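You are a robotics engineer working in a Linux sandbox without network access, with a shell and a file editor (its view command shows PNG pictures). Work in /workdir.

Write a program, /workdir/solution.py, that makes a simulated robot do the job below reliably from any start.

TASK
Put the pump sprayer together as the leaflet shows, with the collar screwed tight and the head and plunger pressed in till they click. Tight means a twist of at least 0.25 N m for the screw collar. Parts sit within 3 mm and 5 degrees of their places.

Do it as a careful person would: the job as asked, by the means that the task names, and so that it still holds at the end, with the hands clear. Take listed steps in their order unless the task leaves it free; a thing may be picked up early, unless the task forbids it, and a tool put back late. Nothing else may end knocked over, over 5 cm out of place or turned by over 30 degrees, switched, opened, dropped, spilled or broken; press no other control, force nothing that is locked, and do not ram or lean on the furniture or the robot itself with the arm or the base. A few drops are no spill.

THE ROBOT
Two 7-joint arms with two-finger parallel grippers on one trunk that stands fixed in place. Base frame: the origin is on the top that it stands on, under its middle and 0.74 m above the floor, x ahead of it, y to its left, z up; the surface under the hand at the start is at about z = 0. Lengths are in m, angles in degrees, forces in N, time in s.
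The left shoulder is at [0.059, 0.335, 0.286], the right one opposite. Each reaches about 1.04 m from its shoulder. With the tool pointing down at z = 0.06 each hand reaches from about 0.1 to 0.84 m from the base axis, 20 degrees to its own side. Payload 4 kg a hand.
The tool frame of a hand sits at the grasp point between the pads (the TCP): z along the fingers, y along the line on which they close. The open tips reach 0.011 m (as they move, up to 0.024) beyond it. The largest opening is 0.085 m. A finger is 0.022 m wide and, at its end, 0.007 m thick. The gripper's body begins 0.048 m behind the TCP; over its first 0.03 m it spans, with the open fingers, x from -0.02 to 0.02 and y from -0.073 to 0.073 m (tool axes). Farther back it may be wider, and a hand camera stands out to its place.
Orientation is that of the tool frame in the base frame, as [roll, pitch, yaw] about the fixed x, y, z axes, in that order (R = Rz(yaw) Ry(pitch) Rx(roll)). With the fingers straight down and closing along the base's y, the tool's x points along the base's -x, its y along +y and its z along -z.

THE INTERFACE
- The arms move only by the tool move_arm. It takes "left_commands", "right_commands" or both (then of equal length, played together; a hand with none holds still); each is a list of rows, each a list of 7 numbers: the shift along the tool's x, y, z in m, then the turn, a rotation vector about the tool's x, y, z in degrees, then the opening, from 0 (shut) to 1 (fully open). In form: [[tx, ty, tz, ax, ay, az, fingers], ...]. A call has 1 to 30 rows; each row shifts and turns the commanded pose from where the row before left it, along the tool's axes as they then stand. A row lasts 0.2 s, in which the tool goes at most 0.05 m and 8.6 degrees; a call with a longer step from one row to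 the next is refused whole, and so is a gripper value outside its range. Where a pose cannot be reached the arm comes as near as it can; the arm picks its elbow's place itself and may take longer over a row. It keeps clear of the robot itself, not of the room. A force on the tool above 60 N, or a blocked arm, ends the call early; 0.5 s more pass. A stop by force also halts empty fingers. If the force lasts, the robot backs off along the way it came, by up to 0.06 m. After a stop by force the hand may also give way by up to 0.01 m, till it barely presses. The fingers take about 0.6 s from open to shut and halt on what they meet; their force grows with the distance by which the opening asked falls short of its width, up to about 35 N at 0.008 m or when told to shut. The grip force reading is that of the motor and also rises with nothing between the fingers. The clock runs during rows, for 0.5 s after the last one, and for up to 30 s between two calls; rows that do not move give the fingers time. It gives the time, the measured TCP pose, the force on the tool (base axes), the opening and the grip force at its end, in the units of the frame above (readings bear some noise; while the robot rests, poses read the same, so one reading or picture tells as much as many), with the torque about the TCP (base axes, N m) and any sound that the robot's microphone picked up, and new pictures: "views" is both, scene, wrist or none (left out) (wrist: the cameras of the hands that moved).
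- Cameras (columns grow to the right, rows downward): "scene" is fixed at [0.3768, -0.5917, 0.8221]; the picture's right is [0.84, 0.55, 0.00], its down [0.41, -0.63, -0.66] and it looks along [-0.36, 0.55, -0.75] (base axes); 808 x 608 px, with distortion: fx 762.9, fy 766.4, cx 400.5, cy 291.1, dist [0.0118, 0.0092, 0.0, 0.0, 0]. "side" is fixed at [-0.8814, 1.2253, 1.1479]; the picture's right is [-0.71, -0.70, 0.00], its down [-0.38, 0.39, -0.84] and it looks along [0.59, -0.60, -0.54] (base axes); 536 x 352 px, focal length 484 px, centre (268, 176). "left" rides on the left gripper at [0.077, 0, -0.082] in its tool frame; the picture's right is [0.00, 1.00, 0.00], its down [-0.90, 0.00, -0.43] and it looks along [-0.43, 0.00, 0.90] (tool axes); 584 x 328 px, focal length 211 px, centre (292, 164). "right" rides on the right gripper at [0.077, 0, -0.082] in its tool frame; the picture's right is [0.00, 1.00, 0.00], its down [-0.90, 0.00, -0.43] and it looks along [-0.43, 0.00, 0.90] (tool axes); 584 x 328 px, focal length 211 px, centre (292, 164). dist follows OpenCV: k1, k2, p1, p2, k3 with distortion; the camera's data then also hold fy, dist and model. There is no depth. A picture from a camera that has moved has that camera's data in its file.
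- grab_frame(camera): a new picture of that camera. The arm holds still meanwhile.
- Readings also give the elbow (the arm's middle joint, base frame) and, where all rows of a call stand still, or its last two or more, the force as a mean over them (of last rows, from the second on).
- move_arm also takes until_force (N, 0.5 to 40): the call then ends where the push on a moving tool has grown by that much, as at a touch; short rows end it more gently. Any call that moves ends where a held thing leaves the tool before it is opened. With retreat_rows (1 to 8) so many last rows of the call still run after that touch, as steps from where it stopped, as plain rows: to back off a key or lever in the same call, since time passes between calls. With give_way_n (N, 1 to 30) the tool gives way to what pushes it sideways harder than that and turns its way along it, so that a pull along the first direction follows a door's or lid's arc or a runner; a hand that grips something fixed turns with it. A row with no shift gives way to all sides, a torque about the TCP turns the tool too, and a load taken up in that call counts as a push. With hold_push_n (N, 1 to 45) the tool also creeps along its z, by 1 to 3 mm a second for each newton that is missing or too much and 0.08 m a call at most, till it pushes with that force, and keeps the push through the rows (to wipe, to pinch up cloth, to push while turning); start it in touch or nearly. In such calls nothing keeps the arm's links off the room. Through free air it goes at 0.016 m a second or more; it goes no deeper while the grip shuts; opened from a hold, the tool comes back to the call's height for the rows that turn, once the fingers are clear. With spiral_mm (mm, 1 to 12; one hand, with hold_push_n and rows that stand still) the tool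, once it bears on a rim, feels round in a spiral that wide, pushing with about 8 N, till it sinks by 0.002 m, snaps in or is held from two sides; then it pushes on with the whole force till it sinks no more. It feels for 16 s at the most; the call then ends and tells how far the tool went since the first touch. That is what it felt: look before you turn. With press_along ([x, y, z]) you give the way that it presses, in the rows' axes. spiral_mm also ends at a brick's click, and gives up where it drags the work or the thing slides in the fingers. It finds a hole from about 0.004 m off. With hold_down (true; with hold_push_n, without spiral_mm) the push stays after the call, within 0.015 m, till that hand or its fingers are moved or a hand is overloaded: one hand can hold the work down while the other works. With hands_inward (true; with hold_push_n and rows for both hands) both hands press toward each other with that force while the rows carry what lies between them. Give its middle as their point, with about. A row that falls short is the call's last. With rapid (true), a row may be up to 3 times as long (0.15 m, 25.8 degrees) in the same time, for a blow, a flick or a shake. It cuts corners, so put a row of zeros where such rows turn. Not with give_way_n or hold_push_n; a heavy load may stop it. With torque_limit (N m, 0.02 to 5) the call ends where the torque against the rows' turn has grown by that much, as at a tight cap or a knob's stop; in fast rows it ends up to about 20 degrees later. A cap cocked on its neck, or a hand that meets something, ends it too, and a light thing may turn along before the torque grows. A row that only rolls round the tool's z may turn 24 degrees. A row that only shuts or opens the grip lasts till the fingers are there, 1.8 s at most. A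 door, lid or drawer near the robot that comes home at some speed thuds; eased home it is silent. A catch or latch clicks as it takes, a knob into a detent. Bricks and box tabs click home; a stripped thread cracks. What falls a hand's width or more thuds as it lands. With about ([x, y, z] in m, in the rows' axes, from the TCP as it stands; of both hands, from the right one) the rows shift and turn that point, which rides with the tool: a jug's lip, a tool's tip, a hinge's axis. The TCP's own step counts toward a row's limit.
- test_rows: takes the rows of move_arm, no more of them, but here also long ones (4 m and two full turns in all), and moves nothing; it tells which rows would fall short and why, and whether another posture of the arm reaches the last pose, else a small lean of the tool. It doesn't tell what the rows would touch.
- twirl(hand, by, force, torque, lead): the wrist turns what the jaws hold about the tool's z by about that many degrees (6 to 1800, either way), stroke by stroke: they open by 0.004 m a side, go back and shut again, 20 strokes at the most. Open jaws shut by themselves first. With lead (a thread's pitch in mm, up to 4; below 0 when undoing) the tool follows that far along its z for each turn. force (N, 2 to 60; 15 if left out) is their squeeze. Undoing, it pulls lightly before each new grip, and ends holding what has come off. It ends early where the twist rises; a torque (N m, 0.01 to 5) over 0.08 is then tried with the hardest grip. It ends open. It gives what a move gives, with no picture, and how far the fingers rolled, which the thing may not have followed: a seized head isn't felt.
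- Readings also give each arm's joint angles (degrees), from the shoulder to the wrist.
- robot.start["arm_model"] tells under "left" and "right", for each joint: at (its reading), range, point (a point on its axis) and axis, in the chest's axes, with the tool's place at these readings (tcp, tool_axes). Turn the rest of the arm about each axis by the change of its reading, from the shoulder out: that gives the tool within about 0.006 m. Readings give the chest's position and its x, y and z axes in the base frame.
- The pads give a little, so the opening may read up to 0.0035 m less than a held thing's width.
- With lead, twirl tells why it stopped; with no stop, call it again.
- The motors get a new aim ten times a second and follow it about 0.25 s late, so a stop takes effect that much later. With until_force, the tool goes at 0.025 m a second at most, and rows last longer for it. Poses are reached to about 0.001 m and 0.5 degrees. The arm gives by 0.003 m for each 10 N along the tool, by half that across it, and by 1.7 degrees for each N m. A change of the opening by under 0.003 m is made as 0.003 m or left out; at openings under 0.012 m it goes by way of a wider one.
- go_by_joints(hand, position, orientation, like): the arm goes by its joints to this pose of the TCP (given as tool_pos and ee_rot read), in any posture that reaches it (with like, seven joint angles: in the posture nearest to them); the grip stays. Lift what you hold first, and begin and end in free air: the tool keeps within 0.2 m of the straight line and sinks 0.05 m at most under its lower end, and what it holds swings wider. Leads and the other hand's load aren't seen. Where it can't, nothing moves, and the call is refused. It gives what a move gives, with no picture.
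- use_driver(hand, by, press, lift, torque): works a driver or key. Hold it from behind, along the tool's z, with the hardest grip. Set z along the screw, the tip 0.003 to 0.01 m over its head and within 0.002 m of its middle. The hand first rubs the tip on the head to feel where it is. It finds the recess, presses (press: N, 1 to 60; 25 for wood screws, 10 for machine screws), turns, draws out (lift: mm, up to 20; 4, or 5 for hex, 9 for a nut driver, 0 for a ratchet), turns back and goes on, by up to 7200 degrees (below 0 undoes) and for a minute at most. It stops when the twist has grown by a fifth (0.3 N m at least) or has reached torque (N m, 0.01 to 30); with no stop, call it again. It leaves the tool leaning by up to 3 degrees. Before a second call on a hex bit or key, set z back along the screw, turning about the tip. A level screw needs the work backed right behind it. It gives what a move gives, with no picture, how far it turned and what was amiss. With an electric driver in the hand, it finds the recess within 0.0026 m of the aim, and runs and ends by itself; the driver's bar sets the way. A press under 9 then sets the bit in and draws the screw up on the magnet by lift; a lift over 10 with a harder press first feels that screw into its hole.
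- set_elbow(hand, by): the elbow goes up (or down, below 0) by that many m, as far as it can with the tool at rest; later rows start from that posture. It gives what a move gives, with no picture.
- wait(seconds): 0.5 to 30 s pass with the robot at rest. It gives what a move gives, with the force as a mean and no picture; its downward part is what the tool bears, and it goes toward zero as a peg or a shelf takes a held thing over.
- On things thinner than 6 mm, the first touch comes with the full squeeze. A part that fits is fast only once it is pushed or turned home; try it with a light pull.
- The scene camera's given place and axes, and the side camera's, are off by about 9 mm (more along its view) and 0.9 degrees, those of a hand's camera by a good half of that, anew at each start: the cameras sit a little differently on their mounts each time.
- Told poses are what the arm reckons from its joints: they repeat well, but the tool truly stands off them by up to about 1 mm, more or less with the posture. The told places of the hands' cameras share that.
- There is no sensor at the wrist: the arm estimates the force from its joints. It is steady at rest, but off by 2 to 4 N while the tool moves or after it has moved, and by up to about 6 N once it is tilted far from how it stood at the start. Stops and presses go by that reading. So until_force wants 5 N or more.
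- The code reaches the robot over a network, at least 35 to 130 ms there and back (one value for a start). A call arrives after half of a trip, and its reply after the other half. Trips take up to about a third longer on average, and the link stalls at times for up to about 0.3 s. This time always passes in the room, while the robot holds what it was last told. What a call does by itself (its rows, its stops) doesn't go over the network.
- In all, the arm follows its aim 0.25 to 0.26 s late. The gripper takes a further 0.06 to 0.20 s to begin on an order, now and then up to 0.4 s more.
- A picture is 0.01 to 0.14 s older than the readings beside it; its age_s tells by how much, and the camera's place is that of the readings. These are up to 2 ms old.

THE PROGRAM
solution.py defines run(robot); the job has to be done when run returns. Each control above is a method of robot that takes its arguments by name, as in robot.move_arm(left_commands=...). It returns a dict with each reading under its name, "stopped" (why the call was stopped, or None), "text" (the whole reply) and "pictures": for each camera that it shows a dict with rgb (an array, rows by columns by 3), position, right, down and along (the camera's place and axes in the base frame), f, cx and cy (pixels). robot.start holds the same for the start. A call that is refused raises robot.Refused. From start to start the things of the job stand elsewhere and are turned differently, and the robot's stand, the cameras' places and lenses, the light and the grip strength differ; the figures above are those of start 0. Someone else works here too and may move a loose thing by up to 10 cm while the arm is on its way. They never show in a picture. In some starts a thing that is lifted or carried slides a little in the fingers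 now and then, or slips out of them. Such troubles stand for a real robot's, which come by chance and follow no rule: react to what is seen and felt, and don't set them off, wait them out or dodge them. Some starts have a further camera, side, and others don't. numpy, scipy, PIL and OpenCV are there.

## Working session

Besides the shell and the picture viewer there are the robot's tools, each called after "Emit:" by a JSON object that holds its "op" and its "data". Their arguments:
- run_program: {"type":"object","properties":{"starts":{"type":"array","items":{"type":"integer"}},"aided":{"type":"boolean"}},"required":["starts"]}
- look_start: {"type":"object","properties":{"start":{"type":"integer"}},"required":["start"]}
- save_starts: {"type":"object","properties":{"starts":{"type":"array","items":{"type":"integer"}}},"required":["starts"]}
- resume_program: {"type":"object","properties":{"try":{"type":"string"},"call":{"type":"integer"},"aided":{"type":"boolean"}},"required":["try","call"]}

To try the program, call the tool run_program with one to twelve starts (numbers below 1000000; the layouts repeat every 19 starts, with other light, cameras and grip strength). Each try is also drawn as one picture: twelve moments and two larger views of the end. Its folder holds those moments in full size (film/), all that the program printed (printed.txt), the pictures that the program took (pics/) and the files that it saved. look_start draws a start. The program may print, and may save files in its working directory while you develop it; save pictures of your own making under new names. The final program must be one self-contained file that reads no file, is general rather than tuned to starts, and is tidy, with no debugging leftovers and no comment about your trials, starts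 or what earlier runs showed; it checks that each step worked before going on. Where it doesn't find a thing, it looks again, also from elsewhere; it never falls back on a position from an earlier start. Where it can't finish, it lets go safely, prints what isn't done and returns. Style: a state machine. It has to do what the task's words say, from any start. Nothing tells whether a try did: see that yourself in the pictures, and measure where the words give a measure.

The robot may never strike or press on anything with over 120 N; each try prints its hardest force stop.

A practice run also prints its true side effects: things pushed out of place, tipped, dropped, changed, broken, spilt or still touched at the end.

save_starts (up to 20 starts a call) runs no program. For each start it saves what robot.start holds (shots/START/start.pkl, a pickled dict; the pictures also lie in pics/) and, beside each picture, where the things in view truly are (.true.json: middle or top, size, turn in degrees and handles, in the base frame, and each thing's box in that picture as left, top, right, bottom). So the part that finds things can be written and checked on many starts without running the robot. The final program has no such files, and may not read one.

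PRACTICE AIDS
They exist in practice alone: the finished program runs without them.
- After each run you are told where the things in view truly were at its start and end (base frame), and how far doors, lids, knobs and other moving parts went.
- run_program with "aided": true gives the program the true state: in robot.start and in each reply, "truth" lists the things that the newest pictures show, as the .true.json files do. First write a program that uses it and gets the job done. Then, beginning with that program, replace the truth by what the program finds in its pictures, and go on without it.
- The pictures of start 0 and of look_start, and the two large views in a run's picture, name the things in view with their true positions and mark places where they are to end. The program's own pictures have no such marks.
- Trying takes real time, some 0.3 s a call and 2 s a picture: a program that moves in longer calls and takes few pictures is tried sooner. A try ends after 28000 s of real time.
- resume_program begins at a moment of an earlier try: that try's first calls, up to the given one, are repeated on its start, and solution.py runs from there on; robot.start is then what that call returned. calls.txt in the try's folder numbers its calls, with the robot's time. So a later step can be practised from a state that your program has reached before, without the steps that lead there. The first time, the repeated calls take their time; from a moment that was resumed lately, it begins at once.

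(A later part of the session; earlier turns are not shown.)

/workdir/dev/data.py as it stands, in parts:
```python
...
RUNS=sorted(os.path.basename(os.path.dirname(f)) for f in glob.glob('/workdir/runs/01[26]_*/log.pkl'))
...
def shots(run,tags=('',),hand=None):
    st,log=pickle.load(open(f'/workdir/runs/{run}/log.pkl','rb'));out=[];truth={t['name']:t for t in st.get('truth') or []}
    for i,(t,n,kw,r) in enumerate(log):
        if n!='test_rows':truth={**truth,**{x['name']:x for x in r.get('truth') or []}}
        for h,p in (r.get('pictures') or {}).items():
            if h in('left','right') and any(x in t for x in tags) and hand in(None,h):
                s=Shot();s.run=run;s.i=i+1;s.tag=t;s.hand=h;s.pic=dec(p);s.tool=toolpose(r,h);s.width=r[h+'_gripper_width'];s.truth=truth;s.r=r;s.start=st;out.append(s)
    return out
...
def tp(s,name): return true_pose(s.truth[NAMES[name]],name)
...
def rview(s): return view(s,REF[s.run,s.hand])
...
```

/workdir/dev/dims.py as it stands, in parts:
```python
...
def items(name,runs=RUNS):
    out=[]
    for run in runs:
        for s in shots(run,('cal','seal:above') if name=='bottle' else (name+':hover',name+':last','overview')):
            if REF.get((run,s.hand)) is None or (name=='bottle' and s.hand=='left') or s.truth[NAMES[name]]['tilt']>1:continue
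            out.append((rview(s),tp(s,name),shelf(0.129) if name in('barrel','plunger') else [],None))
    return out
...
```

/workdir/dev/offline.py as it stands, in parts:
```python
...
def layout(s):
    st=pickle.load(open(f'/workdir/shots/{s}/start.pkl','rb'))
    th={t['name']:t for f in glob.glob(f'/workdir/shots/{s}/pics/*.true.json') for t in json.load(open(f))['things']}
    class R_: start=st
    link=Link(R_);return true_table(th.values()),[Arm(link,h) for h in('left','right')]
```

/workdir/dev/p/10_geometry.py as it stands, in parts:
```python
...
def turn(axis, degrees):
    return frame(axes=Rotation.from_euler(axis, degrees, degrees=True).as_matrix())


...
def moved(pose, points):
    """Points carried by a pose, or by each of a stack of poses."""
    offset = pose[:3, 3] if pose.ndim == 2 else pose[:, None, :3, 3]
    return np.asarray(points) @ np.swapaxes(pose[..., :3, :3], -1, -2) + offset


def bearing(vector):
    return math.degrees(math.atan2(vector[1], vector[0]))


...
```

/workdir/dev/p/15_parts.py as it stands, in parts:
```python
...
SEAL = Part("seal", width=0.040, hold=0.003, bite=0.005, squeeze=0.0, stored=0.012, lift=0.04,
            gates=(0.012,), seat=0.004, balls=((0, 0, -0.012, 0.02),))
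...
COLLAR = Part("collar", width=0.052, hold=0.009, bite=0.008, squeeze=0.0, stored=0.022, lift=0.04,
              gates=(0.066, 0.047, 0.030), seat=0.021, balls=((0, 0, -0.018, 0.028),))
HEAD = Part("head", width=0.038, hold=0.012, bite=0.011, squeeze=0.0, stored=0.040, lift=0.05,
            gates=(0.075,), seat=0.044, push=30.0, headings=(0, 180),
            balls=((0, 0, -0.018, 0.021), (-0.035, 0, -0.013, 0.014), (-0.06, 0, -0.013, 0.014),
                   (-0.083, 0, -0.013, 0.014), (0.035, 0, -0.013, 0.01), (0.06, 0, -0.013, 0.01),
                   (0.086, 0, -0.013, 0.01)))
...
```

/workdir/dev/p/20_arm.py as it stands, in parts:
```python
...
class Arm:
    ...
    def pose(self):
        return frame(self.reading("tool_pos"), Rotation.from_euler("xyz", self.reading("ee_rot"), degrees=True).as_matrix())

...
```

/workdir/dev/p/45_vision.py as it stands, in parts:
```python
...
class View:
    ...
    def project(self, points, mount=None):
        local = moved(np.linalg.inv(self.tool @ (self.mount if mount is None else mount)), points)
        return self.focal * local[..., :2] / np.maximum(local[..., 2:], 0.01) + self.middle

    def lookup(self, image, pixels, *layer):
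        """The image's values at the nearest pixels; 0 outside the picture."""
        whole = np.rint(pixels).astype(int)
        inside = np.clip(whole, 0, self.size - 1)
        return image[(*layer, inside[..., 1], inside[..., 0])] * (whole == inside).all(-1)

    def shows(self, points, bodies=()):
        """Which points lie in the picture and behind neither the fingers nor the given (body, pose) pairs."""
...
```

```bash
cd /workdir; cat dev/e10.py dev/truth.py dev/logger.py dev/data.py
```

```text
class Job:
    def __init__(s,robot):
        s.r=robot;s.link=Link(robot);s.arms=[Arm(s.link,h) for h in('left','right')];s.busy=None;s.cal=set();s.table=Table()
    def tag(s,t): s.r.tag=t
    def other(s,a): return s.arms[1-s.arms.index(a)]
    def space(s,a,without=None,parked=False):
        o=s.other(a);return Space(a,o,o.chain.posture(o.rest) if parked else o.joints,s.table,without)
    def true(s,name): return true_pose(s.r.truth[NAMES[name]],name)
    def look(s,a,t):
        old=s.r.tag;s.tag(t);r=a.pause(views='wrist');s.tag(old);return r
    def use(s,a):
        if s.busy is a:return
        s.tag('park');travel(s.space(s.other(a)),s.other(a).rest);s.busy=a
        if a in s.cal:return
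        s.cal.add(a);s.tag('cal')
        if s.table.bottle is None:
            travel(s.space(a),pointing_down((0.22,0,0.36),0));s.look(a,'overview');s.table=true_table(s.r.truth.values())
        b=s.table.bottle[:3,3];h0=bearing(b-a.chain.shoulder)
        travel(s.space(a),pointing_down((b[0],b[1],0.32),h0-120));s.look(a,'cal')
        for z,spins in((0.32,(-1,-1)),(0.2,(0,1,1))):
            for k in spins:
                if k:a.move([[0,0,0,0,0,20*k]]*6)
                else:a.line(raised(a.pose,z-a.pose[2,3]))
                s.look(a,'cal')
    def step(s,p):
        n=p.name
        while True:
            s.tag(n+':approach');place=s.table.parts[p]
            sp,g=next(grasps([s.space(a,p,True) for a in s.arms],p,place,s.table.bottle,s.busy))
            a=sp.arm
            if a is not s.busy:s.use(a);continue
            a.set_opening(opening_for(p));travel(s.space(a),raised(place@g,LOOK_HEIGHT));s.look(a,n+':hover')
            new=s.true(n);s.table.parts[p]=new
            if gap(new,place)>0.004:print(n,'moved',place[:3,3].round(3),new[:3,3].round(3));continue
            goal=new@g;print(n[:2],'l%.0f'%(math.degrees(math.asin(goal[2,0]))),end=' ')
            s.tag(n+':take');a.line(raised(goal,p.hold+p.bite+0.008),step=0.02);check_free(a.line(goal,step=0.005,until_force=10));s.look(a,n+':last')
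            if gap(new,s.true(n))<0.003:break
            a.line(raised(a.pose,LOOK_HEIGHT));s.look(a,n+':gone');s.table.parts[p]=s.true(n);print('MOVED late',new[:3,3].round(3),s.true(n)[:3,3].round(3))
        err=(np.linalg.inv(goal)@a.pose)[:3,3]
        a.set_opening(p.squeeze);grip=np.linalg.inv(a.pose)@new;grip[1,3]=0;s.look(a,n+':gripped');pass
        s.tag(n+':lift');r=a.line(raised(a.pose,p.lift),step=0.015);check_free(r);s.look(a,n+':lifted')
        g=np.linalg.inv(grip);s.tag(n+':carry');sp=s.space(a,p)
        target=best_placing(sp,p,g,s.table.bottle,a.joints[6])[1]
        load=np.c_[moved(grip,np.array(p.balls)[:,:3]),np.array(p.balls)[:,3]]
        travel(sp,raised(target,p.gates[0]+0.025)@g,load);s.look(a,n+':above')
        t=s.r.truth[NAMES[n]];exp=moved(a.pose@grip,(0,0,-t['size'][2]/2));print('in%.0f/%.0f'%(np.linalg.norm(np.array(t['centre'])-exp)*1e3,t['tilt']),end=' ')
        if np.linalg.norm(np.array(t['centre'])-exp)>0.03:raise Setback('lost')
        target[:2,3]=s.true('barrel' if STEPS.index(p)>1 else 'bottle')[:2,3]
        s.tag(n+':fit');at=lambda h:raised(target,h)@g
        a.line(at(p.gates[0]+0.012),step=0.007)
        for h in[x+0.004 for x in p.gates]+[p.seat-0.004]:
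            r=a.line(at(h),step=0.005,until_force=7)
            if r['stopped']:break
        depth=lambda:(a.pose@grip)[2,3]-NECK_HEIGHT-p.seat
        pass
        if p is not SEAL and min(abs(depth()+p.seat-x) for x in p.gates)<0.003:
            r=a.pause(3,hold_push_n=p.push or 8,spiral_mm=4,press_along=(-a.pose[2,:3]).tolist());print('SPIRAL %.1f'%(depth()*1e3),r['stopped'],r.get('heard',''),end=' ')
        if p.push:
            for i in range(4):
                if r.get('heard'):break
                r=a.pause(8,hold_push_n=p.push,press_along=(-a.pose[2,:3]).tolist());print(r.get('heard','-'),end=' ')
        s.look(a,n+':fitted');s.tag(n+':release');a.set_opening(opening_for(p));a.line(raised(a.pose,LOOK_HEIGHT),step=0.02);s.look(a,n+':inspect')
        t=s.r.truth[NAMES[n]];print(t['foot_top_z'][1],end='; ');s.table.parts[p]=s.true(n)
        if p is COLLAR:
            s.tag('tighten');c=s.true(n);g=grasp_on(p,bearing(c[:3,3]-a.chain.shoulder),0)
            travel(s.space(a,p),raised(c@g,LOOK_HEIGHT));s.look(a,'collar:again');a.line(raised(c@g,0.025),step=0.02);check_free(a.line(c@g,step=0.005,until_force=10))
            for i in range(3):
                r=s.link.call('twirl',hand=a.side,by=1500,force=25,torque=TIGHTENING,lead=THREAD_PITCH);pass
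                if r['stopped'] and 'twist' in r['stopped']:break
            a.set_opening(opening_for(p));a.line(raised(a.pose,LOOK_HEIGHT),step=0.02);s.look(a,'collar:tight');s.table.parts[p]=s.true(n)
            t=s.r.truth[NAMES[n]];print(t['foot_top_z'][1],end='; ')
    def run(s):
        for a in s.arms:a.line(raised(a.pose,max(0,0.38-a.pose[2,3])))
        s.use(s.arms[1])
        for p in STEPS:s.step(p)
        s.tag('end');travel(s.space(s.busy),s.busy.rest)
def run(robot):
    def go(r):
        try:Job(r).run()
        except (Setback,StopIteration) as e:
            print('\nFAILED',r.tag,repr(e));r.tag='after';r.wait(seconds=2);r.move_arm(left_commands=[[0]*6+[1]],right_commands=[[0]*6+[1]],views='both')
    logged(robot,go)
NAMES={'seal':'neck seal','barrel':'pump barrel','collar':'screw collar','head':'sprayer head','plunger':'pump plunger','bottle':'sprayer bottle','leaflet':'sprayer leaflet'}
def true_pose(t,name):
    c=np.array(t['centre']);top=t['foot_top_z'][1]
    if name=='leaflet': return frame(c*(1,1,0))@turn('z',t['yaw']+90)@shift(x=-0.094)
    p=frame((c[0],c[1],top))
    if name in('head','bottle'): p=p@turn('z',t['yaw']+180)
    if name=='head': p=p@shift(x=-0.002)
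    return p
def true_table(things):
    T=Table();g={t['name']:t for t in things}
    for p in STEPS:
        if NAMES[p.name] in g:T.parts[p]=true_pose(g[NAMES[p.name]],p.name)
    T.bottle=true_pose(g[NAMES['bottle']],'bottle');T.leaflet=true_pose(g[NAMES['leaflet']],'leaflet')
    a,b=T.parts[PLUNGER][:3,3],T.parts[BARREL][:3,3];T.rack=frame(a*(1,1,0))@turn('z',bearing(b-a));T.board=raised(T.parts[HEAD],-0.04)
    return T
import pickle, traceback
LOG=[]
def pack(r):
    r={k:v for k,v in r.items() if k not in('text',)}
    if r.get('pictures'): r['pictures']={k:{**{a:b for a,b in p.items() if a!='rgb'},'png':cv2.imencode('.png',p['rgb'])[1].tobytes()} for k,p in r['pictures'].items()}
    return r
class Spy:
    def __init__(s,robot): s._r=robot;s.start=robot.start;s.Refused=robot.Refused;s.tag='';s.truth={t['name']:t for t in robot.start.get('truth') or []}
    def __getattr__(s,n):
        def f(**kw):
            try:r=getattr(s._r,n)(**kw)
            except s.Refused as e: LOG.append((s.tag,n,kw,{'refused':str(e)}));raise
            LOG.append((s.tag,n,kw,pack(r)))
            if n!='test_rows':s.truth.update({t['name']:t for t in r.get('truth') or []})
            return r
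        return f
def logged(robot,fn):
    spy=Spy(robot)
    try: fn(spy)
    finally: pickle.dump((pack(robot.start),LOG),open('log.pkl','wb'))
import glob,pickle,sys,time,os
for f in sorted(glob.glob('/workdir/dev/p/[1-4]*.py'))+['/workdir/dev/truth.py']:exec(open(f).read())
sys.path.insert(0,'/workdir/dev');from mont import mont
np.set_printoptions(precision=4,suppress=True,linewidth=220)
RUNS=sorted(os.path.basename(os.path.dirname(f)) for f in glob.glob('/workdir/runs/01[26]_*/log.pkl'))
def toolpose(r,h): return frame(r[h+'_tool_pos'],Rotation.from_euler('xyz',r[h+'_ee_rot'],degrees=True).as_matrix())
def dec(p): return {**p,'rgb':cv2.imdecode(np.frombuffer(p['png'],np.uint8),1)}
class Shot: pass
def shots(run,tags=('',),hand=None):
    st,log=pickle.load(open(f'/workdir/runs/{run}/log.pkl','rb'));out=[];truth={t['name']:t for t in st.get('truth') or []}
    for i,(t,n,kw,r) in enumerate(log):
        if n!='test_rows':truth={**truth,**{x['name']:x for x in r.get('truth') or []}}
        for h,p in (r.get('pictures') or {}).items():
            if h in('left','right') and any(x in t for x in tags) and hand in(None,h):
                s=Shot();s.run=run;s.i=i+1;s.tag=t;s.hand=h;s.pic=dec(p);s.tool=toolpose(r,h);s.width=r[h+'_gripper_width'];s.truth=truth;s.r=r;s.start=st;out.append(s)
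    return out
def told_mount(s): return np.linalg.inv(toolpose(s.start,s.hand))@camera_pose(s.start['pictures'][s.hand])
def view(s,mount=None): v=View(s.pic,s.tool,s.width,told_mount(s) if mount is None else mount);v.s=s;return v
def tp(s,name): return true_pose(s.truth[NAMES[name]],name)
def draw(v,items,k=3,crop=None,label=''):
    im=cv2.resize(v.s.pic['rgb'][...,::-1],None,fx=k,fy=k,interpolation=cv2.INTER_CUBIC);allp=[]
    for o in items:
        px=v.project(moved(o.pose,o.points));allp.append(px)
        for p in px:cv2.circle(im,tuple(np.rint(((p+0.5)*k-0.5)*16).astype(int)),10 if k>2 else 6,(255,255,0),-1,cv2.LINE_AA,4)
    if crop:
        a=np.vstack(allp) if len(np.vstack(allp)) else np.array([[292,164.]]);c=(a.min(0)+a.max(0))/2;w,h=crop if isinstance(crop,tuple) else (crop,crop)
        x0=int(np.clip(c[0]-w/2,0,584-w));y0=int(np.clip(c[1]-h/2,0,328-h));im=im[int(y0*k):int((y0+h)*k),int(x0*k):int((x0+w)*k)].copy()
    cv2.putText(im,f"s{v.s.run.split('start')[1]} {v.s.i} {label}",(3,13),0,0.45,(0,255,255),1,cv2.LINE_AA);return im
REF=pickle.load(open('/workdir/dev/refmounts.pkl','rb')) if os.path.exists('/workdir/dev/refmounts.pkl') else {}
def rview(s): return view(s,REF[s.run,s.hand])
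def shelf(z): return [(Block('wood',(-1,-1,-0.05),(1,1,z)),frame())]
```

```bash
cd /workdir; cat dev/t_cal2.py dev/t_track.py dev/show.py dev/pic.py dev/mont.py dev/offline.py; cat start0/pics/000_right.json | head -50
```

```text
exec(open('/workdir/dev/data.py').read())
from multiprocessing import Pool
def one(a):
    run,h=a;S=shots(run,('overview','cal'),h)
    if len(S)<6 or h=='left' and 0:return None
    V=[rview(s) for s in S];s=S[-1];m0=told_mount(s);mr=REF[a]
    names=[n for n in SHAPES if n=='bottle' or gap(tp(s,n),tp(s,'bottle'))>0.02]
    O=[]
    for v in V:
        for k,n in enumerate(names):
            p=tp(s,n);cv=shelf(0.129) if n in('barrel','plunger') else []
            if v.shows(p[None,:3,3]).all():
                sc,q=scan(v,SHAPES[n],p,0.004,cv)
                if sc>0.3:O.append((k,Outline(v,SHAPES[n],refine([v],SHAPES[n],q,(0.01,0.01,0.002,0,0,0),cv),cv).snap(1.5)))
    out={}
    for label,use,rob,fixxy in(('all',names,0,0),('all rob',names,1,0),('bottle',['bottle'],1,0),('nobottle',[n for n in names if n!='bottle'],1,0),('truthxy',names,1,1)):
        base=[tp(s,n) for n in names]
        L=np.array([[0.003,0.003,0.007,0.35,0.35,0.35]]+[[0.02*(1-fixxy),0.02*(1-fixxy),0,0,0,1*(n=='head')] if n in use else [0]*6 for n in names]);xx=np.zeros(L.shape)
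        def err(x):
            mm=m0@twisted(x[0]);pp=[b@twisted(t) for b,t in zip(base,x[1:])]
            return np.concatenate([o.errors(pp[k],mm) for k,o in O if names[k] in use])
        def f(z,rob):
            xx[L>0]=z*L[L>0];e=err(xx)
            return np.r_[(np.sign(e)*np.sqrt(np.log1p((e/0.8)**2))*0.8 if rob else e)*0.3,z]
        z=least_squares(f,np.zeros((L>0).sum()),method='lm',args=(0,)).x
        if rob:z=least_squares(f,z,method='lm',args=(1,)).x
        f(z,0);m=m0@twisted(xx[0]);X=np.array([[0,0,0.02,1]]).T;d=(mr@np.linalg.inv(m)@X-X)[:3,0]*1e3
        out[label]=np.r_[d,d[0]+0.76*d[2],np.degrees(cv2.Rodrigues((np.linalg.inv(m)@mr)[:3,:3])[0].ravel())]
    return a,out
if __name__=='__main__':
    R=[r for r in Pool(2).map(one,[(r,h) for r in RUNS for h in('left','right')],1) if r]
    for h in('left','right'):
      for k in R[0][1]:
        D=np.array([o[k] for a,o in R if a[1]==h]);print(h,k.ljust(9),'mean',D.mean(0).round(2),'sd',D.std(0).round(2))
exec(open('/workdir/dev/held.py').read().split("if __name__=='__main__':\n    ims")[0])
EDGE_SPACING=0.002
from multiprocessing import Pool
def one(a):
    name,run=a;part={p.name:p for p in STEPS}[name];out=[]
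    for v,p,d,tl in held(name,[run]):
        grip=np.linalg.inv(v.tool)@p;t=time.time();sc,g=track(v,part,grip)
        T=v.s.truth[NAMES[name]];c=(0.002*(name=='head'),0,-T['size'][2]/2)
        e=v.tool[:3,:3].T@(moved(v.tool@g,c)-T['centre'])*1e3
        rv=np.degrees(cv2.Rodrigues((g@np.linalg.inv(grip))[:3,:3])[0].ravel())
        out.append((name,run,v.s.tag,sc,d,tl,e,tilt(v.tool@g),rv,time.time()-t,(moved(g,c)-moved(grip,c))*1e3))
    return out
if __name__=='__main__':
    for name in sys.argv[1:]:
        R=[x for r in Pool(2).map(one,[(name,r) for r in RUNS],1) for x in r]
        calm=[x for x in R if np.linalg.norm(x[4])<2.2 and x[5]==0]
        for tag in('lifted','above'):
            c=[x for x in calm if tag in x[2]]
            print(name,tag,len(c),'score min %.2f med %.2f'%(min(x[3] for x in c),np.median([x[3] for x in c])),'shift',np.mean([x[10] for x in c],0).round(2),np.std([x[10] for x in c],0).round(2),'rot',np.mean([x[8] for x in c],0).round(2),np.std([x[8] for x in c],0).round(2),'t %.1f'%c[0][9])
        for x in R:
            if (not any(x is y for y in calm) or np.linalg.norm(x[6])>2.5 or abs(x[7]-x[5])>1.5) and 'above' in x[2]:print('  ',x[1][4:],'%.2f'%x[3],'true d',x[4].round(1),x[5],'err',x[6].round(1),'tilt %.1f'%x[7],x[8].round(1))
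"""show.py RUN [tag-substring] [part] : print the log"""
import pickle,sys,numpy as np
st,log=pickle.load(open(f'/workdir/runs/{sys.argv[1]}/log.pkl','rb'))
pats=sys.argv[2].split(',') if len(sys.argv)>2 else [''];parts=sys.argv[3].split(',') if len(sys.argv)>3 else []
for i,(t,n,kw,r) in enumerate(log):
    if not any(p in t for p in pats):continue
    h='left' if 'left_commands' in kw or kw.get('hand')=='left' else 'right'
    o={k:v for k,v in kw.items() if k in('until_force','hold_push_n','spiral_mm','by')}
    ex={k:v for k,v in r.items() if not k.startswith(('left_','right_','chest','pictures','time','truth')) and 'allow' not in k and v is not None}
    ex={k:(str(v)[:70]) for k,v in ex.items() if not k.startswith(('stopped in','stopped ('))}
    if h+'_tool_pos' not in r: print(i+1,t,n,ex);continue
    tr=[(x['centre'],x['tilt']) for x in r.get('truth') or [] if any(p in x['name'] for p in parts)]
    print(i+1,f"{r['time']:.0f}s",t,n[:4],h[0],*o.values(),r[h+'_tool_pos'],r[h+'_force'],'w',r[h+'_gripper_width'],r[h+'_grip_force'],ex or '',*tr)
"""pic.py RUN[,RUN] tags cols scale [x0 x1 y0 y1]"""
import pickle,sys,numpy as np,cv2
sys.path.insert(0,'/workdir/dev');from mont import mont
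ims=[]
for run in sys.argv[1].split(','):
  st,log=pickle.load(open(f'/workdir/runs/{run}/log.pkl','rb'))
  for i,(t,n,kw,r) in enumerate(log):
    if any(p in t or p==str(i+1) for p in sys.argv[2].split(',')):
        for k,p in (r.get('pictures') or {}).items():
            im=cv2.imdecode(np.frombuffer(p['png'],np.uint8),1)[...,::-1]
            if len(sys.argv)>5:x0,x1,y0,y1=map(int,sys.argv[5:9]);im=im[y0:y1,x0:x1]
            k=float(sys.argv[4]);im=cv2.resize(im,None,fx=k,fy=k,interpolation=cv2.INTER_CUBIC if k>=1 else cv2.INTER_AREA)
            cv2.putText(im,f"s{run.split('start')[1]} {i+1} {t}",(3,13),0,0.45,(0,255,255),1,cv2.LINE_AA);ims.append(im)
mont(ims,'/workdir/v/a.png',int(sys.argv[3]))
import sys,cv2,numpy as np,os
def mont(files,out,cols=3,scale=1.0):
    ims=[]
    for f in files:
        im=cv2.imread(f) if isinstance(f,str) else f
        im=cv2.resize(im,None,fx=scale,fy=scale,interpolation=cv2.INTER_CUBIC if scale>=1 else cv2.INTER_AREA)
        if isinstance(f,str): cv2.putText(im,os.path.basename(f)[:-4],(4,16),0,0.55,(0,255,255),2)
        ims.append(im)
    H=max(i.shape[0] for i in ims);W=max(i.shape[1] for i in ims)
    ims=[cv2.copyMakeBorder(i,0,H-i.shape[0]+2,0,W-i.shape[1]+2,0) for i in ims]
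    while len(ims)%cols: ims.append(np.zeros_like(ims[0]))
    cv2.imwrite(out,np.vstack([np.hstack(ims[i:i+cols]) for i in range(0,len(ims),cols)]))
if __name__=='__main__':
    mont(sys.argv[4:],sys.argv[1],int(sys.argv[2]),float(sys.argv[3]))
import glob,pickle,json,time,sys
for f in sorted(glob.glob('/workdir/dev/p/[1-4]*.py'))+['/workdir/dev/truth.py']:exec(open(f).read())
np.set_printoptions(precision=4,suppress=True,linewidth=200)
def layout(s):
    st=pickle.load(open(f'/workdir/shots/{s}/start.pkl','rb'))
    th={t['name']:t for f in glob.glob(f'/workdir/shots/{s}/pics/*.true.json') for t in json.load(open(f))['things']}
    class R_: start=st
    link=Link(R_);return true_table(th.values()),[Arm(link,h) for h in('left','right')]
{"position": [0.2982, 0.0307, 0.3716], "right": [-0.0019, 1.0, 0.0011], "down": [0.9027, 0.0012, 0.4302], "along": [0.4302, 0.0018, -0.9027], "f": 211.3, "cx": 292.0, "cy": 164.0, "age_s": 0.036}
```

View /workdir/start0/pics/000_scene.png

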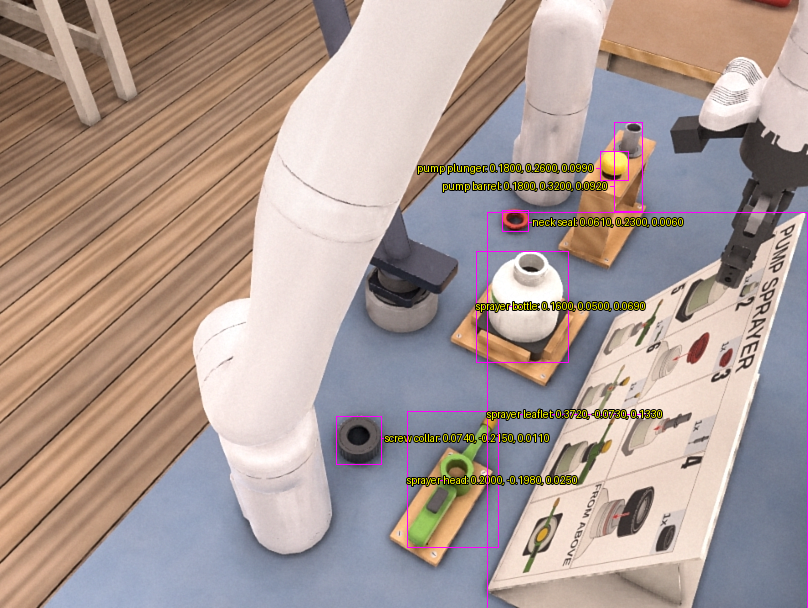

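```bash
cd /workdir; python dev/pic.py 012_start8 overview,cal 3 1 2>&1 | tail -3; python dev/show.py 012_start8 "" | head -70
```

```text
1 1s  move l [0.3514, 0.2971, 0.3992] [0.0, 0.0, -0.2] w 0.0851 0.1 
2 2s  move r [0.3732, -0.0482, 0.39] [-0.2, 0.0, -0.5] w 0.0851 0.0 
3 10s park go_b l [0.3002, 0.6005, 0.38] [-1.1, -0.6, 1.4] w 0.0851 0.1 
4 21s cal go_b r [0.2196, -0.0003, 0.3603] [1.3, -0.8, 1.0] w 0.0851 0.0 
5 22s overview move r [0.2197, -0.0003, 0.3602] [1.5, -0.9, 1.0] w 0.0851 0.0 
6 26s cal go_b r [0.2099, 0.0001, 0.32] [0.7, -1.2, 1.1] w 0.0851 0.0 
7 26s cal move r [0.21, 0.0002, 0.3199] [0.6, -1.4, 1.1] w 0.0851 0.1 
8 29s cal move r [0.2105, 0.0002, 0.3207] [0.1, -3.5, 0.5] w 0.0851 0.1 
9 29s cal move r [0.2101, 0.0003, 0.3204] [-0.2, -3.3, 0.7] w 0.0851 0.0 
10 32s cal move r [0.2101, -0.0002, 0.3199] [0.8, -0.3, 0.6] w 0.0851 0.0 
11 32s cal move r [0.2101, -0.0002, 0.3201] [1.0, -0.5, 0.6] w 0.0851 0.1 
12 34s cal move r [0.2099, 0.0002, 0.1992] [0.5, -1.7, 1.4] w 0.0851 0.0 
13 35s cal move r [0.2099, 0.0003, 0.1995] [0.4, -1.6, 1.6] w 0.0851 0.0 
14 37s cal move r [0.209, 0.0009, 0.1999] [0.4, -2.7, -0.7] w 0.0851 0.1 
15 37s cal move r [0.2092, 0.0007, 0.1999] [0.7, -2.8, -0.9] w 0.0851 0.1 
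16 40s cal move r [0.2091, 0.0001, 0.2003] [-0.1, -1.7, -0.2] w 0.0851 0.1 
17 40s cal move r [0.2096, 0.0001, 0.2001] [0.6, -1.7, 0.1] w 0.0851 0.1 
18 42s seal:approach move r [0.2097, -0.0001, 0.2001] [0.7, -1.5, 0.2] w 0.062 0.1 
19 46s seal:approach go_b r [0.0836, 0.2372, 0.1865] [3.3, -1.3, 0.5] w 0.062 0.1 
20 47s seal:approach move r [0.0839, 0.2372, 0.0875] [1.0, -1.9, 1.9] w 0.0624 0.0 
21 48s seal:hover move r [0.0837, 0.237, 0.0876] [0.3, -1.8, 1.9] w 0.0624 0.1 
22 seal:approach test_rows {'every row is in reach': ''}
23 49s seal:take move r [0.0842, 0.2368, 0.0421] [1.3, -1.1, 0.9] w 0.0624 0.0 
24 51s seal:take move r 10 [0.0836, 0.2376, 0.0268] [0.6, -2.2, 2.7] w 0.062 0.0 
25 52s seal:last move r [0.0837, 0.2377, 0.0272] [0.5, -2.2, 3.1] w 0.062 0.0 
26 53s seal:take move r [0.0839, 0.2376, 0.0288] [3.1, -2.9, 2.9] w 0.0188 39.1 
27 54s seal:gripped move r [0.0839, 0.2377, 0.0288] [3.3, -2.9, 2.8] w 0.0188 39.5 
28 55s seal:lift move r [0.0829, 0.238, 0.0679] [0.0, -1.7, 0.0] w 0.0188 40.1 
29 56s seal:lifted move r [0.0829, 0.2376, 0.0671] [0.1, -1.8, -0.1] w 0.0188 39.7 
30 57s seal:carry move r [0.0837, 0.2365, 0.1072] [0.9, -0.9, 0.0] w 0.0188 39.5 
31 59s seal:carry go_b r [0.2111, -0.0066, 0.2831] [2.0, -0.7, 0.3] w 0.0188 39.8 
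32 62s seal:carry move r [0.2105, -0.0063, 0.1836] [0.8, -0.3, -0.9] w 0.0188 40.1 
33 62s seal:above move r [0.2105, -0.0065, 0.1835] [0.9, -0.4, -1.0] w 0.0188 39.6 
34 63s seal:fit move r [0.2111, -0.0069, 0.1695] [1.3, -1.0, 1.9] w 0.0188 40.1 
35 64s seal:fit move r 7 [0.211, -0.007, 0.1613] [2.1, -1.3, 0.9] w 0.0188 39.7 
36 66s seal:fit move r 7 [0.2116, -0.0063, 0.1549] [1.2, -1.7, 4.0] w 0.0188 39.7 {'stopped': 'stopped in row 4 (right hand): the force on the tool changed by as muc'}
37 83s seal:fit move r 8 4 [0.2102, -0.0065, 0.1502] [3.4, 1.1, 10.0] w 0.0185 39.6 {'the right tool went since the first touch': '[-0.0019, -0.0002, -0.0039]'}
38 84s seal:fitted move r [0.2102, -0.0065, 0.1501] [3.4, 1.4, 9.5] w 0.0185 39.5 
39 86s seal:release move r [0.2099, -0.0076, 0.15] [1.2, -0.8, 1.1] w 0.0617 0.0 
40 87s seal:release move r [0.2089, -0.0087, 0.207] [0.2, -0.2, 1.5] w 0.0617 0.0 
41 88s seal:inspect move r [0.2089, -0.0086, 0.2067] [0.1, -0.4, 1.4] w 0.0617 0.0 
42 90s barrel:approach move r [0.2088, -0.0086, 0.2066] [0.1, -0.3, 1.5] w 0.0455 0.0 
43 96s barrel:approach go_b r [0.2298, 0.2701, 0.2263] [-1.0, -2.5, -0.1] w 0.0455 0.0 
44 97s barrel:hover move r [0.23, 0.2699, 0.2265] [-1.1, -2.5, 0.0] w 0.0455 0.0 
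45 barrel:approach test_rows {'every row is in reach': ''}
46 98s barrel:take move r [0.2297, 0.2698, 0.2017] [1.0, -1.1, -0.3] w 0.0455 0.0 
47 100s barrel:take move r 10 [0.2304, 0.2702, 0.1653] [-0.1, -2.0, -0.2] w 0.0455 0.0 
48 101s barrel:last move r [0.2303, 0.2702, 0.1654] [-0.3, -1.9, -0.1] w 0.0455 0.2 
49 102s barrel:take move r [0.2303, 0.2703, 0.1655] [0.9, -3.0, -0.6] w 0.0224 39.8 
50 103s barrel:gripped move r [0.2303, 0.2703, 0.1655] [0.8, -3.0, -0.5] w 0.0224 39.8 
51 106s barrel:lift move r [0.2301, 0.2697, 0.3003] [0.9, -0.8, -0.9] w 0.0224 39.5 
52 106s barrel:lifted move r [0.2302, 0.2697, 0.3003] [1.0, -0.9, -0.7] w 0.0224 39.3 
53 108s barrel:carry move r [0.2292, 0.27, 0.3404] [-0.7, -1.2, -1.6] w 0.0224 39.8 
54 112s barrel:carry go_b r [0.2104, 0.0001, 0.3099] [0.4, -0.4, 1.2] w 0.0224 39.8 
55 112s barrel:above move r [0.2104, 0.0003, 0.3095] [0.2, -0.3, 1.1] w 0.0224 39.9 
56 113s barrel:fit move r [0.2095, 0.0008, 0.2965] [1.7, -2.1, 0.5] w 0.0224 39.3 
57 114s barrel:fit move r 7 [0.2105, -0.0004, 0.2887] [0.4, -1.2, -1.1] w 0.0224 40.1 
58 117s barrel:fit move r 7 [0.2096, 0.0001, 0.234] [1.1, -0.2, 2.2] w 0.0224 39.7 
59 120s barrel:fit move r 7 [0.2102, -0.0001, 0.1646] [-0.8, -1.4, 1.6] w 0.0224 39.8 
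60 121s barrel:fitted move r [0.2102, 0.0001, 0.1646] [-0.8, -1.5, 1.5] w 0.0224 39.5 
61 122s barrel:release move r [0.2102, 0.0001, 0.1646] [-0.9, -1.4, 1.3] w 0.0459 0.0 
62 124s barrel:release move r [0.2099, 0.0002, 0.225] [-0.1, -1.6, -1.1] w 0.0459 0.2 
63 124s barrel:inspect move r [0.21, 0.0, 0.2243] [-0.2, -1.6, -1.2] w 0.0459 0.0 
64 131s park go_b r [0.3001, -0.6006, 0.3797] [0.4, 0.3, 0.0] w 0.0459 0.1 
65 138s cal go_b l [0.2096, -0.0003, 0.3199] [1.7, -0.5, -2.5] w 0.0851 0.1 
66 138s cal move l [0.2099, -0.0002, 0.3201] [1.7, -0.5, -2.5] w 0.0851 0.1 
67 141s cal move l [0.2098, -0.0, 0.3203] [-2.0, -1.2, 1.0] w 0.0851 0.0 
68 142s cal move l [0.2102, 0.0002, 0.3201] [-0.8, -1.7, 1.4] w 0.0851 0.0 
69 144s cal move l [0.2102, -0.0001, 0.3198] [1.4, -0.5, 2.1] w 0.0851 0.1 
70 145s cal move l [0.2101, 0.0002, 0.3199] [1.4, -0.4, 1.7] w 0.0851 0.1 
```

```bash
cd /workdir; python dev/pic.py 012_start8 5,7,9,11,13,15,17 3 1
```

```text
(no output)
```

View /workdir/v/a.png

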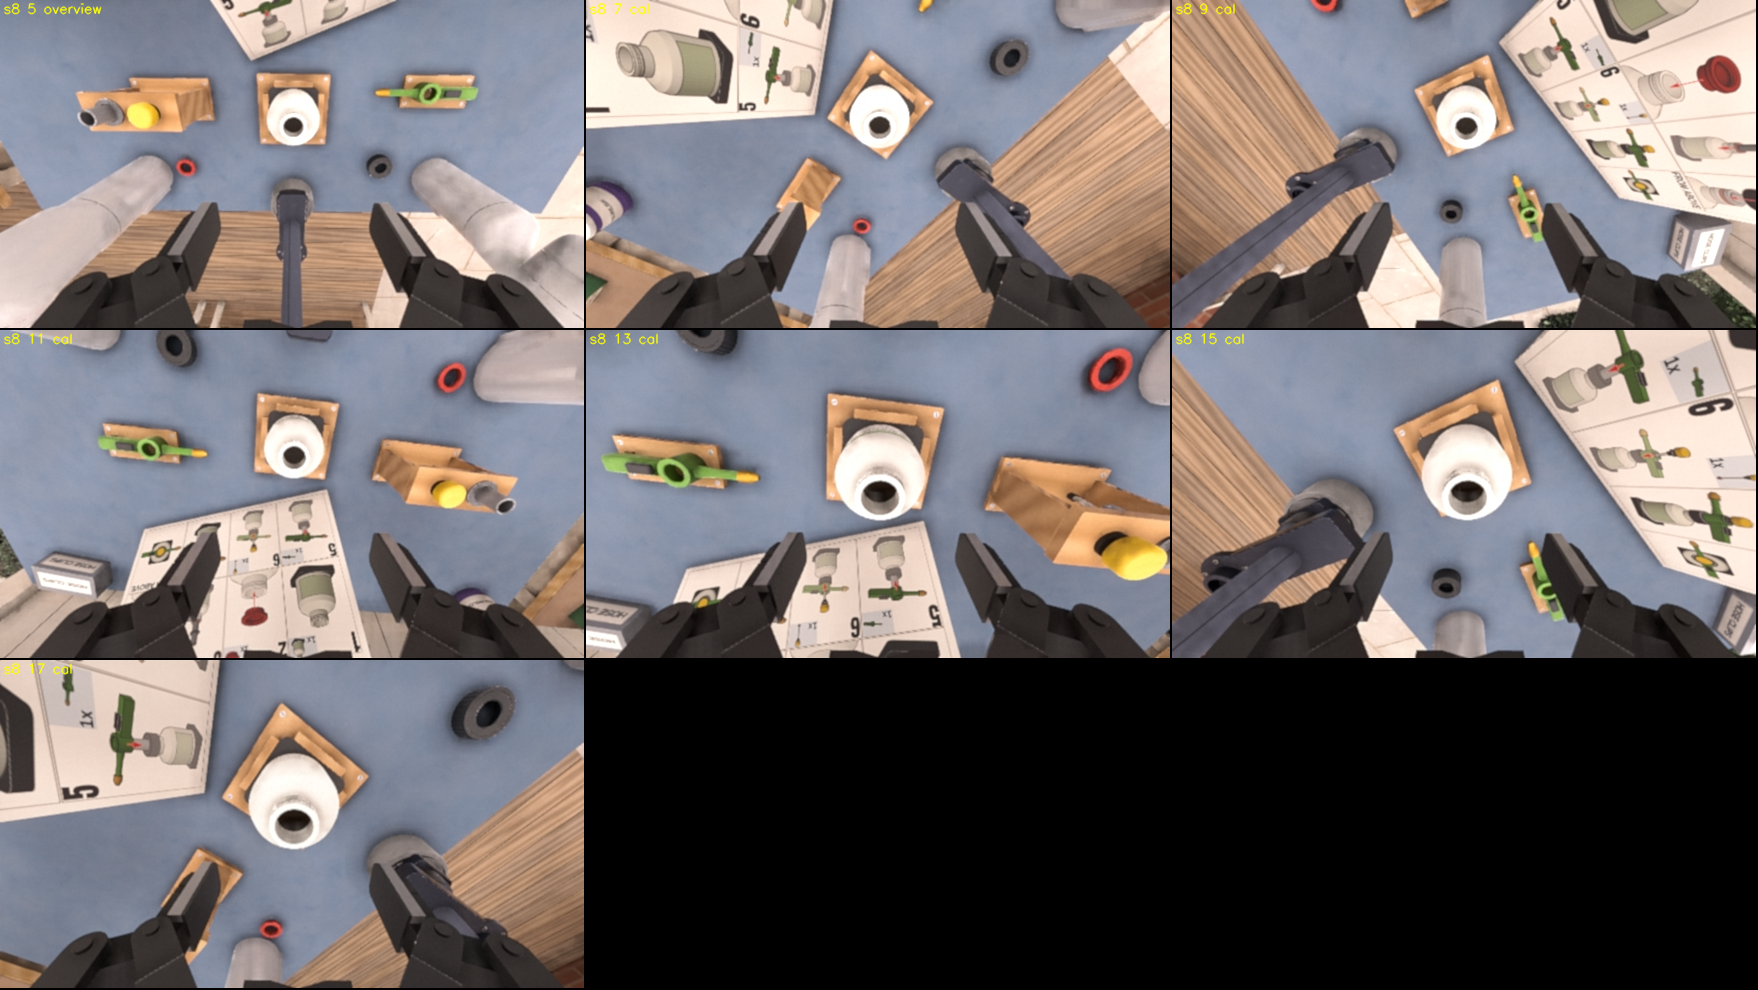

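```bash
cd /workdir; cat > /tmp/lay.py <<'E'
exec(open('/workdir/dev/offline.py').read())
for s in range(19):
    T,arms=layout(s)
    f=lambda p:'(%.3f %.3f)'%tuple(p[:2,3])
    y=lambda p:'%4.0f'%bearing(p[:3,0])
    print(s,'bot',f(T.bottle),y(T.bottle),'seal',f(T.parts[SEAL]),'col',f(T.parts[COLLAR]),'head',f(T.parts[HEAD]),y(T.parts[HEAD]),'rack',f(T.rack),y(T.rack),'leaf',f(T.leaflet),y(T.leaflet),'L',arms[0].pose[:3,3].round(2),'R',arms[1].pose[:3,3].round(2))
E
python /tmp/lay.py
```

```text
0 bot (0.160 0.050)   90 seal (0.061 0.230) col (0.074 -0.215) head (0.200 -0.200)   90 rack (0.180 0.260)   90 leaf (0.278 -0.078)    3 L [0.41 0.58 0.37] R [0.37 0.03 0.29]
1 bot (0.210 0.000)   90 seal (0.095 0.188) col (0.131 -0.245) head (0.250 -0.250)   90 rack (0.230 0.210)   90 leaf (0.383 -0.052)   -7 L [0.34 0.16 0.4 ] R [ 0.36 -0.12  0.38]
2 bot (0.210 0.000)   90 seal (0.111 0.189) col (0.132 -0.137) head (0.250 -0.250)   90 rack (0.230 0.210)   90 leaf (0.393 -0.069)   16 L [0.35 0.3  0.41] R [ 0.36 -0.1   0.39]
3 bot (0.210 0.000)   90 seal (0.215 0.111) col (0.162 -0.128) head (0.250 -0.250)   90 rack (0.230 0.210)   90 leaf (0.379 -0.013)   -9 L [0.49 0.3  0.31] R [ 0.37 -0.08  0.41]
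4 bot (0.210 0.000)   90 seal (0.162 0.144) col (0.011 -0.110) head (0.250 -0.250)   90 rack (0.230 0.210)   90 leaf (0.408 -0.137)    9 L [0.48 0.41 0.36] R [ 0.45 -0.08  0.37]
5 bot (0.210 0.000)   90 seal (0.032 0.084) col (0.072 -0.177) head (0.250 -0.250)   90 rack (0.230 0.210)   90 leaf (0.349 0.078)   -1 L [0.41 0.22 0.38] R [ 0.37 -0.07  0.37]
6 bot (0.210 0.000)   90 seal (0.095 0.065) col (0.103 -0.151) head (0.250 -0.250)   90 rack (0.230 0.210)   90 leaf (0.354 0.111)   -8 L [0.41 0.2  0.33] R [ 0.37 -0.08  0.38]
7 bot (0.210 0.000)   90 seal (0.212 0.108) col (0.013 -0.108) head (0.250 -0.250)   90 rack (0.230 0.210)   90 leaf (0.389 0.074)  -11 L [0.39 0.24 0.32] R [ 0.44 -0.14  0.34]
8 bot (0.210 0.000)   90 seal (0.081 0.244) col (0.089 -0.197) head (0.250 -0.250)   90 rack (0.230 0.210)   90 leaf (0.379 -0.116)   20 L [0.35 0.3  0.4 ] R [ 0.37 -0.05  0.39]
9 bot (0.210 -0.100)   90 seal (0.145 0.130) col (0.036 -0.176) head (0.250 -0.350)   90 rack (0.230 0.110)   90 leaf (0.410 0.002)   -8 L [0.54 0.08 0.35] R [ 0.37 -0.27  0.36]
10 bot (0.210 0.000)   90 seal (0.139 0.110) col (0.110 -0.227) head (0.250 -0.250)   90 rack (0.230 0.210)   90 leaf (0.437 0.068)    0 L [0.47 0.27 0.37] R [ 0.37 -0.09  0.38]
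11 bot (0.210 0.000)   90 seal (0.168 0.168) col (0.129 -0.101) head (0.250 -0.250)   90 rack (0.230 0.210)   90 leaf (0.310 -0.103)    0 L [0.29 0.24 0.42] R [ 0.37 -0.04  0.33]
12 bot (0.210 0.000)   90 seal (0.054 0.111) col (0.034 -0.103) head (0.250 -0.250)   90 rack (0.230 0.210)   90 leaf (0.362 -0.057)   16 L [0.39 0.25 0.32] R [ 0.36 -0.1   0.38]
13 bot (0.210 0.000)   90 seal (0.115 0.158) col (0.167 -0.179) head (0.250 -0.250)   90 rack (0.230 0.210)   90 leaf (0.393 0.087)   18 L [0.38 0.25 0.36] R [ 0.36 -0.09  0.37]
14 bot (0.210 0.000)   90 seal (0.130 0.230) col (0.111 -0.144) head (0.250 -0.250)   90 rack (0.230 0.210)   90 leaf (0.300 0.057)    0 L [0.42 0.34 0.32] R [ 0.37 -0.02  0.35]
15 bot (0.210 -0.050)   90 seal (0.152 0.093) col (0.050 -0.132) head (0.250 -0.300)   90 rack (0.230 0.160)   90 leaf (0.325 -0.073)    9 L [0.42 0.18 0.35] R [ 0.35 -0.13  0.37]
16 bot (0.210 0.000)   90 seal (0.038 0.217) col (0.034 -0.193) head (0.250 -0.250)   90 rack (0.230 0.210)   90 leaf (0.361 -0.089)   17 L [0.46 0.3  0.34] R [ 0.37 -0.05  0.4 ]
17 bot (0.210 0.000)   90 seal (0.141 0.185) col (0.166 -0.161) head (0.250 -0.250)   90 rack (0.230 0.210)   90 leaf (0.390 -0.057)   19 L [0.4  0.24 0.33] R [ 0.45 -0.08  0.35]
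18 bot (0.210 0.000)   90 seal (0.039 0.197) col (0.089 -0.160) head (0.250 -0.250)   90 rack (0.230 0.210)   90 leaf (0.364 0.105)  -19 L [0.48 0.41 0.37] R [ 0.37 -0.04  0.34]
```

```bash
cd /workdir; cat > /tmp/leaf.py <<'E'
exec(open('/workdir/dev/data.py').read())
for run in RUNS:
    S=shots(run,('overview','cal'),'right')[:4];out=[]
    for s in S:
        v=rview(s);L=tp(s,'leaflet');rgb=s.pic['rgb'].astype(np.float32)
        pts=moved(L@turn('y',30),[(0,y,z) for y in np.linspace(-0.2,0.2,21) for z in (0.01,0.05,0.1,0.2)]);pts=pts[v.shows(pts)]
        tb=moved(L,[(-0.015,y,0) for y in np.linspace(-0.2,0.2,21)]);tb=tb[v.shows(tb)]
        if len(pts)<10:continue
        red, green, blue = np.log(cv2.GaussianBlur(rgb, (0, 0), 0.7) + 8).transpose(2, 0, 1)
        ch=np.hypot(green - blue, red - green);li=rgb.mean(2) / np.median(rgb[:len(rgb) * 2 // 3].mean(2))
        f=lambda im,p:np.median(v.lookup(im,v.project(p))) if len(p) else np.nan
        out.append('%.2f/%.2f w%.1f|%.2f/%.2f'%(f(ch,pts),f(li,pts),f(v.colours['white'],pts),f(ch,tb),f(li,tb)))
    print(run[4:].ljust(8),'  '.join(out))
E
python /tmp/leaf.py; python - <<'E'
import pickle
st,log=pickle.load(open('/workdir/runs/012_start8/log.pkl','rb'))
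for t in st['truth']: print({k:v for k,v in t.items() if k!='box'})
E
```

```text
start0   0.09/1.38 w1.0|0.17/0.80  0.10/1.46 w1.0|0.17/0.80  0.10/1.28 w1.0|0.17/0.80  0.10/1.36 w1.0|0.17/0.82
start1   0.14/1.47 w0.8|0.13/0.91  0.14/1.48 w0.8|0.13/0.90  0.14/1.34 w0.7|0.13/0.89  0.14/1.30 w0.7|0.13/0.85
start11  0.11/1.48 w1.0|0.14/0.76  0.11/1.54 w1.0|0.14/0.75  0.11/1.38 w1.0|0.14/0.72  0.11/1.37 w1.0|0.14/0.71
start12  0.08/1.45 w1.0|0.19/0.82  0.08/1.47 w1.0|0.18/0.78  0.08/1.46 w1.0|0.19/0.83  0.08/1.37 w1.0|0.19/0.80
start13  0.15/1.54 w0.7|0.11/0.84  0.14/1.59 w0.7|0.11/0.81  0.14/1.47 w0.7|0.12/0.89  0.14/1.45 w0.7|0.12/0.82
start2   0.14/1.40 w0.7|0.11/0.81  0.13/1.47 w0.8|0.11/0.85  0.13/1.41 w0.9|0.11/0.86  0.14/1.46 w0.8|0.11/0.89
start3   0.02/1.43 w1.0|0.25/0.87  0.02/1.34 w1.0|0.26/0.90  0.02/1.28 w1.0|0.26/0.83
start4   0.08/1.50 w1.0|0.19/0.90  0.08/1.37 w1.0|0.19/0.91  0.09/1.30 w1.0|0.19/0.88
start6   0.06/1.40 w1.0|0.21/0.79  0.06/1.45 w1.0|0.21/0.79  0.06/1.39 w1.0|0.21/0.83  0.06/1.30 w1.0|0.21/0.76
start7   0.13/1.42 w0.9|0.16/0.88  0.13/1.41 w0.9|0.15/0.88  0.13/1.32 w0.9|0.16/0.87  0.13/1.30 w0.9|0.15/0.82
start8   0.13/1.38 w0.9|0.14/0.81  0.12/1.42 w0.9|0.14/0.83  0.11/1.43 w1.0|0.14/0.89  0.12/1.36 w1.0|0.14/0.88
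start9   0.07/1.40 w1.0|0.23/0.82  0.07/1.52 w1.0|0.23/0.91  0.07/1.38 w1.0|0.23/0.86
start15  0.08/1.37 w1.0|0.20/0.77  0.08/1.42 w1.0|0.20/0.75  0.08/1.36 w1.0|0.21/0.83  0.08/1.38 w1.0|0.21/0.82
start16  0.07/1.50 w1.0|0.22/0.83  0.07/1.51 w1.0|0.21/0.79  0.06/1.46 w1.0|0.22/0.83  0.07/1.35 w1.0|0.22/0.85
start17  0.15/1.38 w0.6|0.13/0.81  0.15/1.47 w0.6|0.13/0.83  0.15/1.49 w0.7|0.13/0.86  0.15/1.47 w0.6|0.13/0.87
start18  0.13/1.40 w0.8|0.13/0.80  0.13/1.47 w0.9|0.13/0.78  0.14/1.36 w0.8|0.14/0.79  0.14/1.36 w0.8|0.13/0.75
start19  0.13/1.39 w0.9|0.15/0.79  0.12/1.47 w1.0|0.16/0.72  0.12/1.32 w0.9|0.15/0.77  0.13/1.35 w0.9|0.15/0.80
start24  0.06/1.44 w1.0|0.22/0.79  0.06/1.48 w1.0|0.22/0.77  0.06/1.54 w1.0|0.23/0.88  0.06/1.37 w1.0|0.22/0.75
start26  0.07/1.35 w1.0|0.24/0.86  0.07/1.39 w1.0|0.24/0.87  0.07/1.34 w1.0|0.25/0.88  0.07/1.30 w1.0|0.24/0.84
start27  0.08/1.42 w1.0|0.19/0.86  0.08/1.44 w1.0|0.19/0.82  0.07/1.48 w1.0|0.19/0.89  0.08/1.34 w1.0|0.19/0.86
start30  0.08/1.46 w1.0|0.19/0.77  0.07/1.48 w1.0|0.19/0.76  0.07/1.40 w1.0|0.19/0.74  0.07/1.35 w1.0|0.19/0.70
start33  0.07/1.34 w1.0|0.24/0.66  0.07/1.31 w1.0|0.24/0.65  0.07/1.28 w1.0|0.25/0.76  0.07/1.27 w1.0|0.25/0.76
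start46  0.07/1.39 w1.0|0.23/0.81  0.05/1.44 w1.0|0.22/0.83  0.06/1.41 w1.0|0.22/0.87  0.07/1.42 w1.0|0.22/0.89
start49  0.09/1.41 w1.0|0.18/0.77  0.09/1.40 w1.0|0.18/0.78  0.09/1.34 w1.0|0.18/0.75  0.09/1.36 w1.0|0.17/0.73
{'name': 'neck seal', 'centre': [0.081, 0.244, 0.006], 'size': [0.041, 0.041, 0.012], 'yaw': -93.0, 'tilt': 0, 'foot_top_z': [0.0, 0.012]}
{'name': 'pump barrel', 'centre': [0.23, 0.27, 0.092], 'size': [0.04, 0.04, 0.156], 'yaw': -90.0, 'tilt': 0, 'foot_top_z': [0.014, 0.17]}
{'name': 'screw collar', 'centre': [0.089, -0.197, 0.011], 'size': [0.053, 0.053, 0.022], 'yaw': -69.0, 'tilt': 0, 'foot_top_z': [0.0, 0.022]}
{'name': 'sprayer head', 'centre': [0.25, -0.248, 0.025], 'size': [0.188, 0.038, 0.031], 'yaw': -90.0, 'tilt': 0, 'foot_top_z': [0.009, 0.04]}
{'name': 'pump plunger', 'centre': [0.23, 0.21, 0.099], 'size': [0.034, 0.034, 0.118], 'yaw': -90.0, 'tilt': 0, 'foot_top_z': [0.04, 0.158]}
{'name': 'sprayer leaflet', 'centre': [0.467, -0.084, 0.133], 'size': [0.42, 0.193, 0.265], 'yaw': -70.0, 'tilt': 0, 'foot_top_z': [0.0, 0.265]}
{'name': 'sprayer bottle', 'centre': [0.21, 0.0, 0.069], 'size': [0.096, 0.096, 0.12], 'yaw': -90.0, 'tilt': 0, 'foot_top_z': [0.009, 0.129]}
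```

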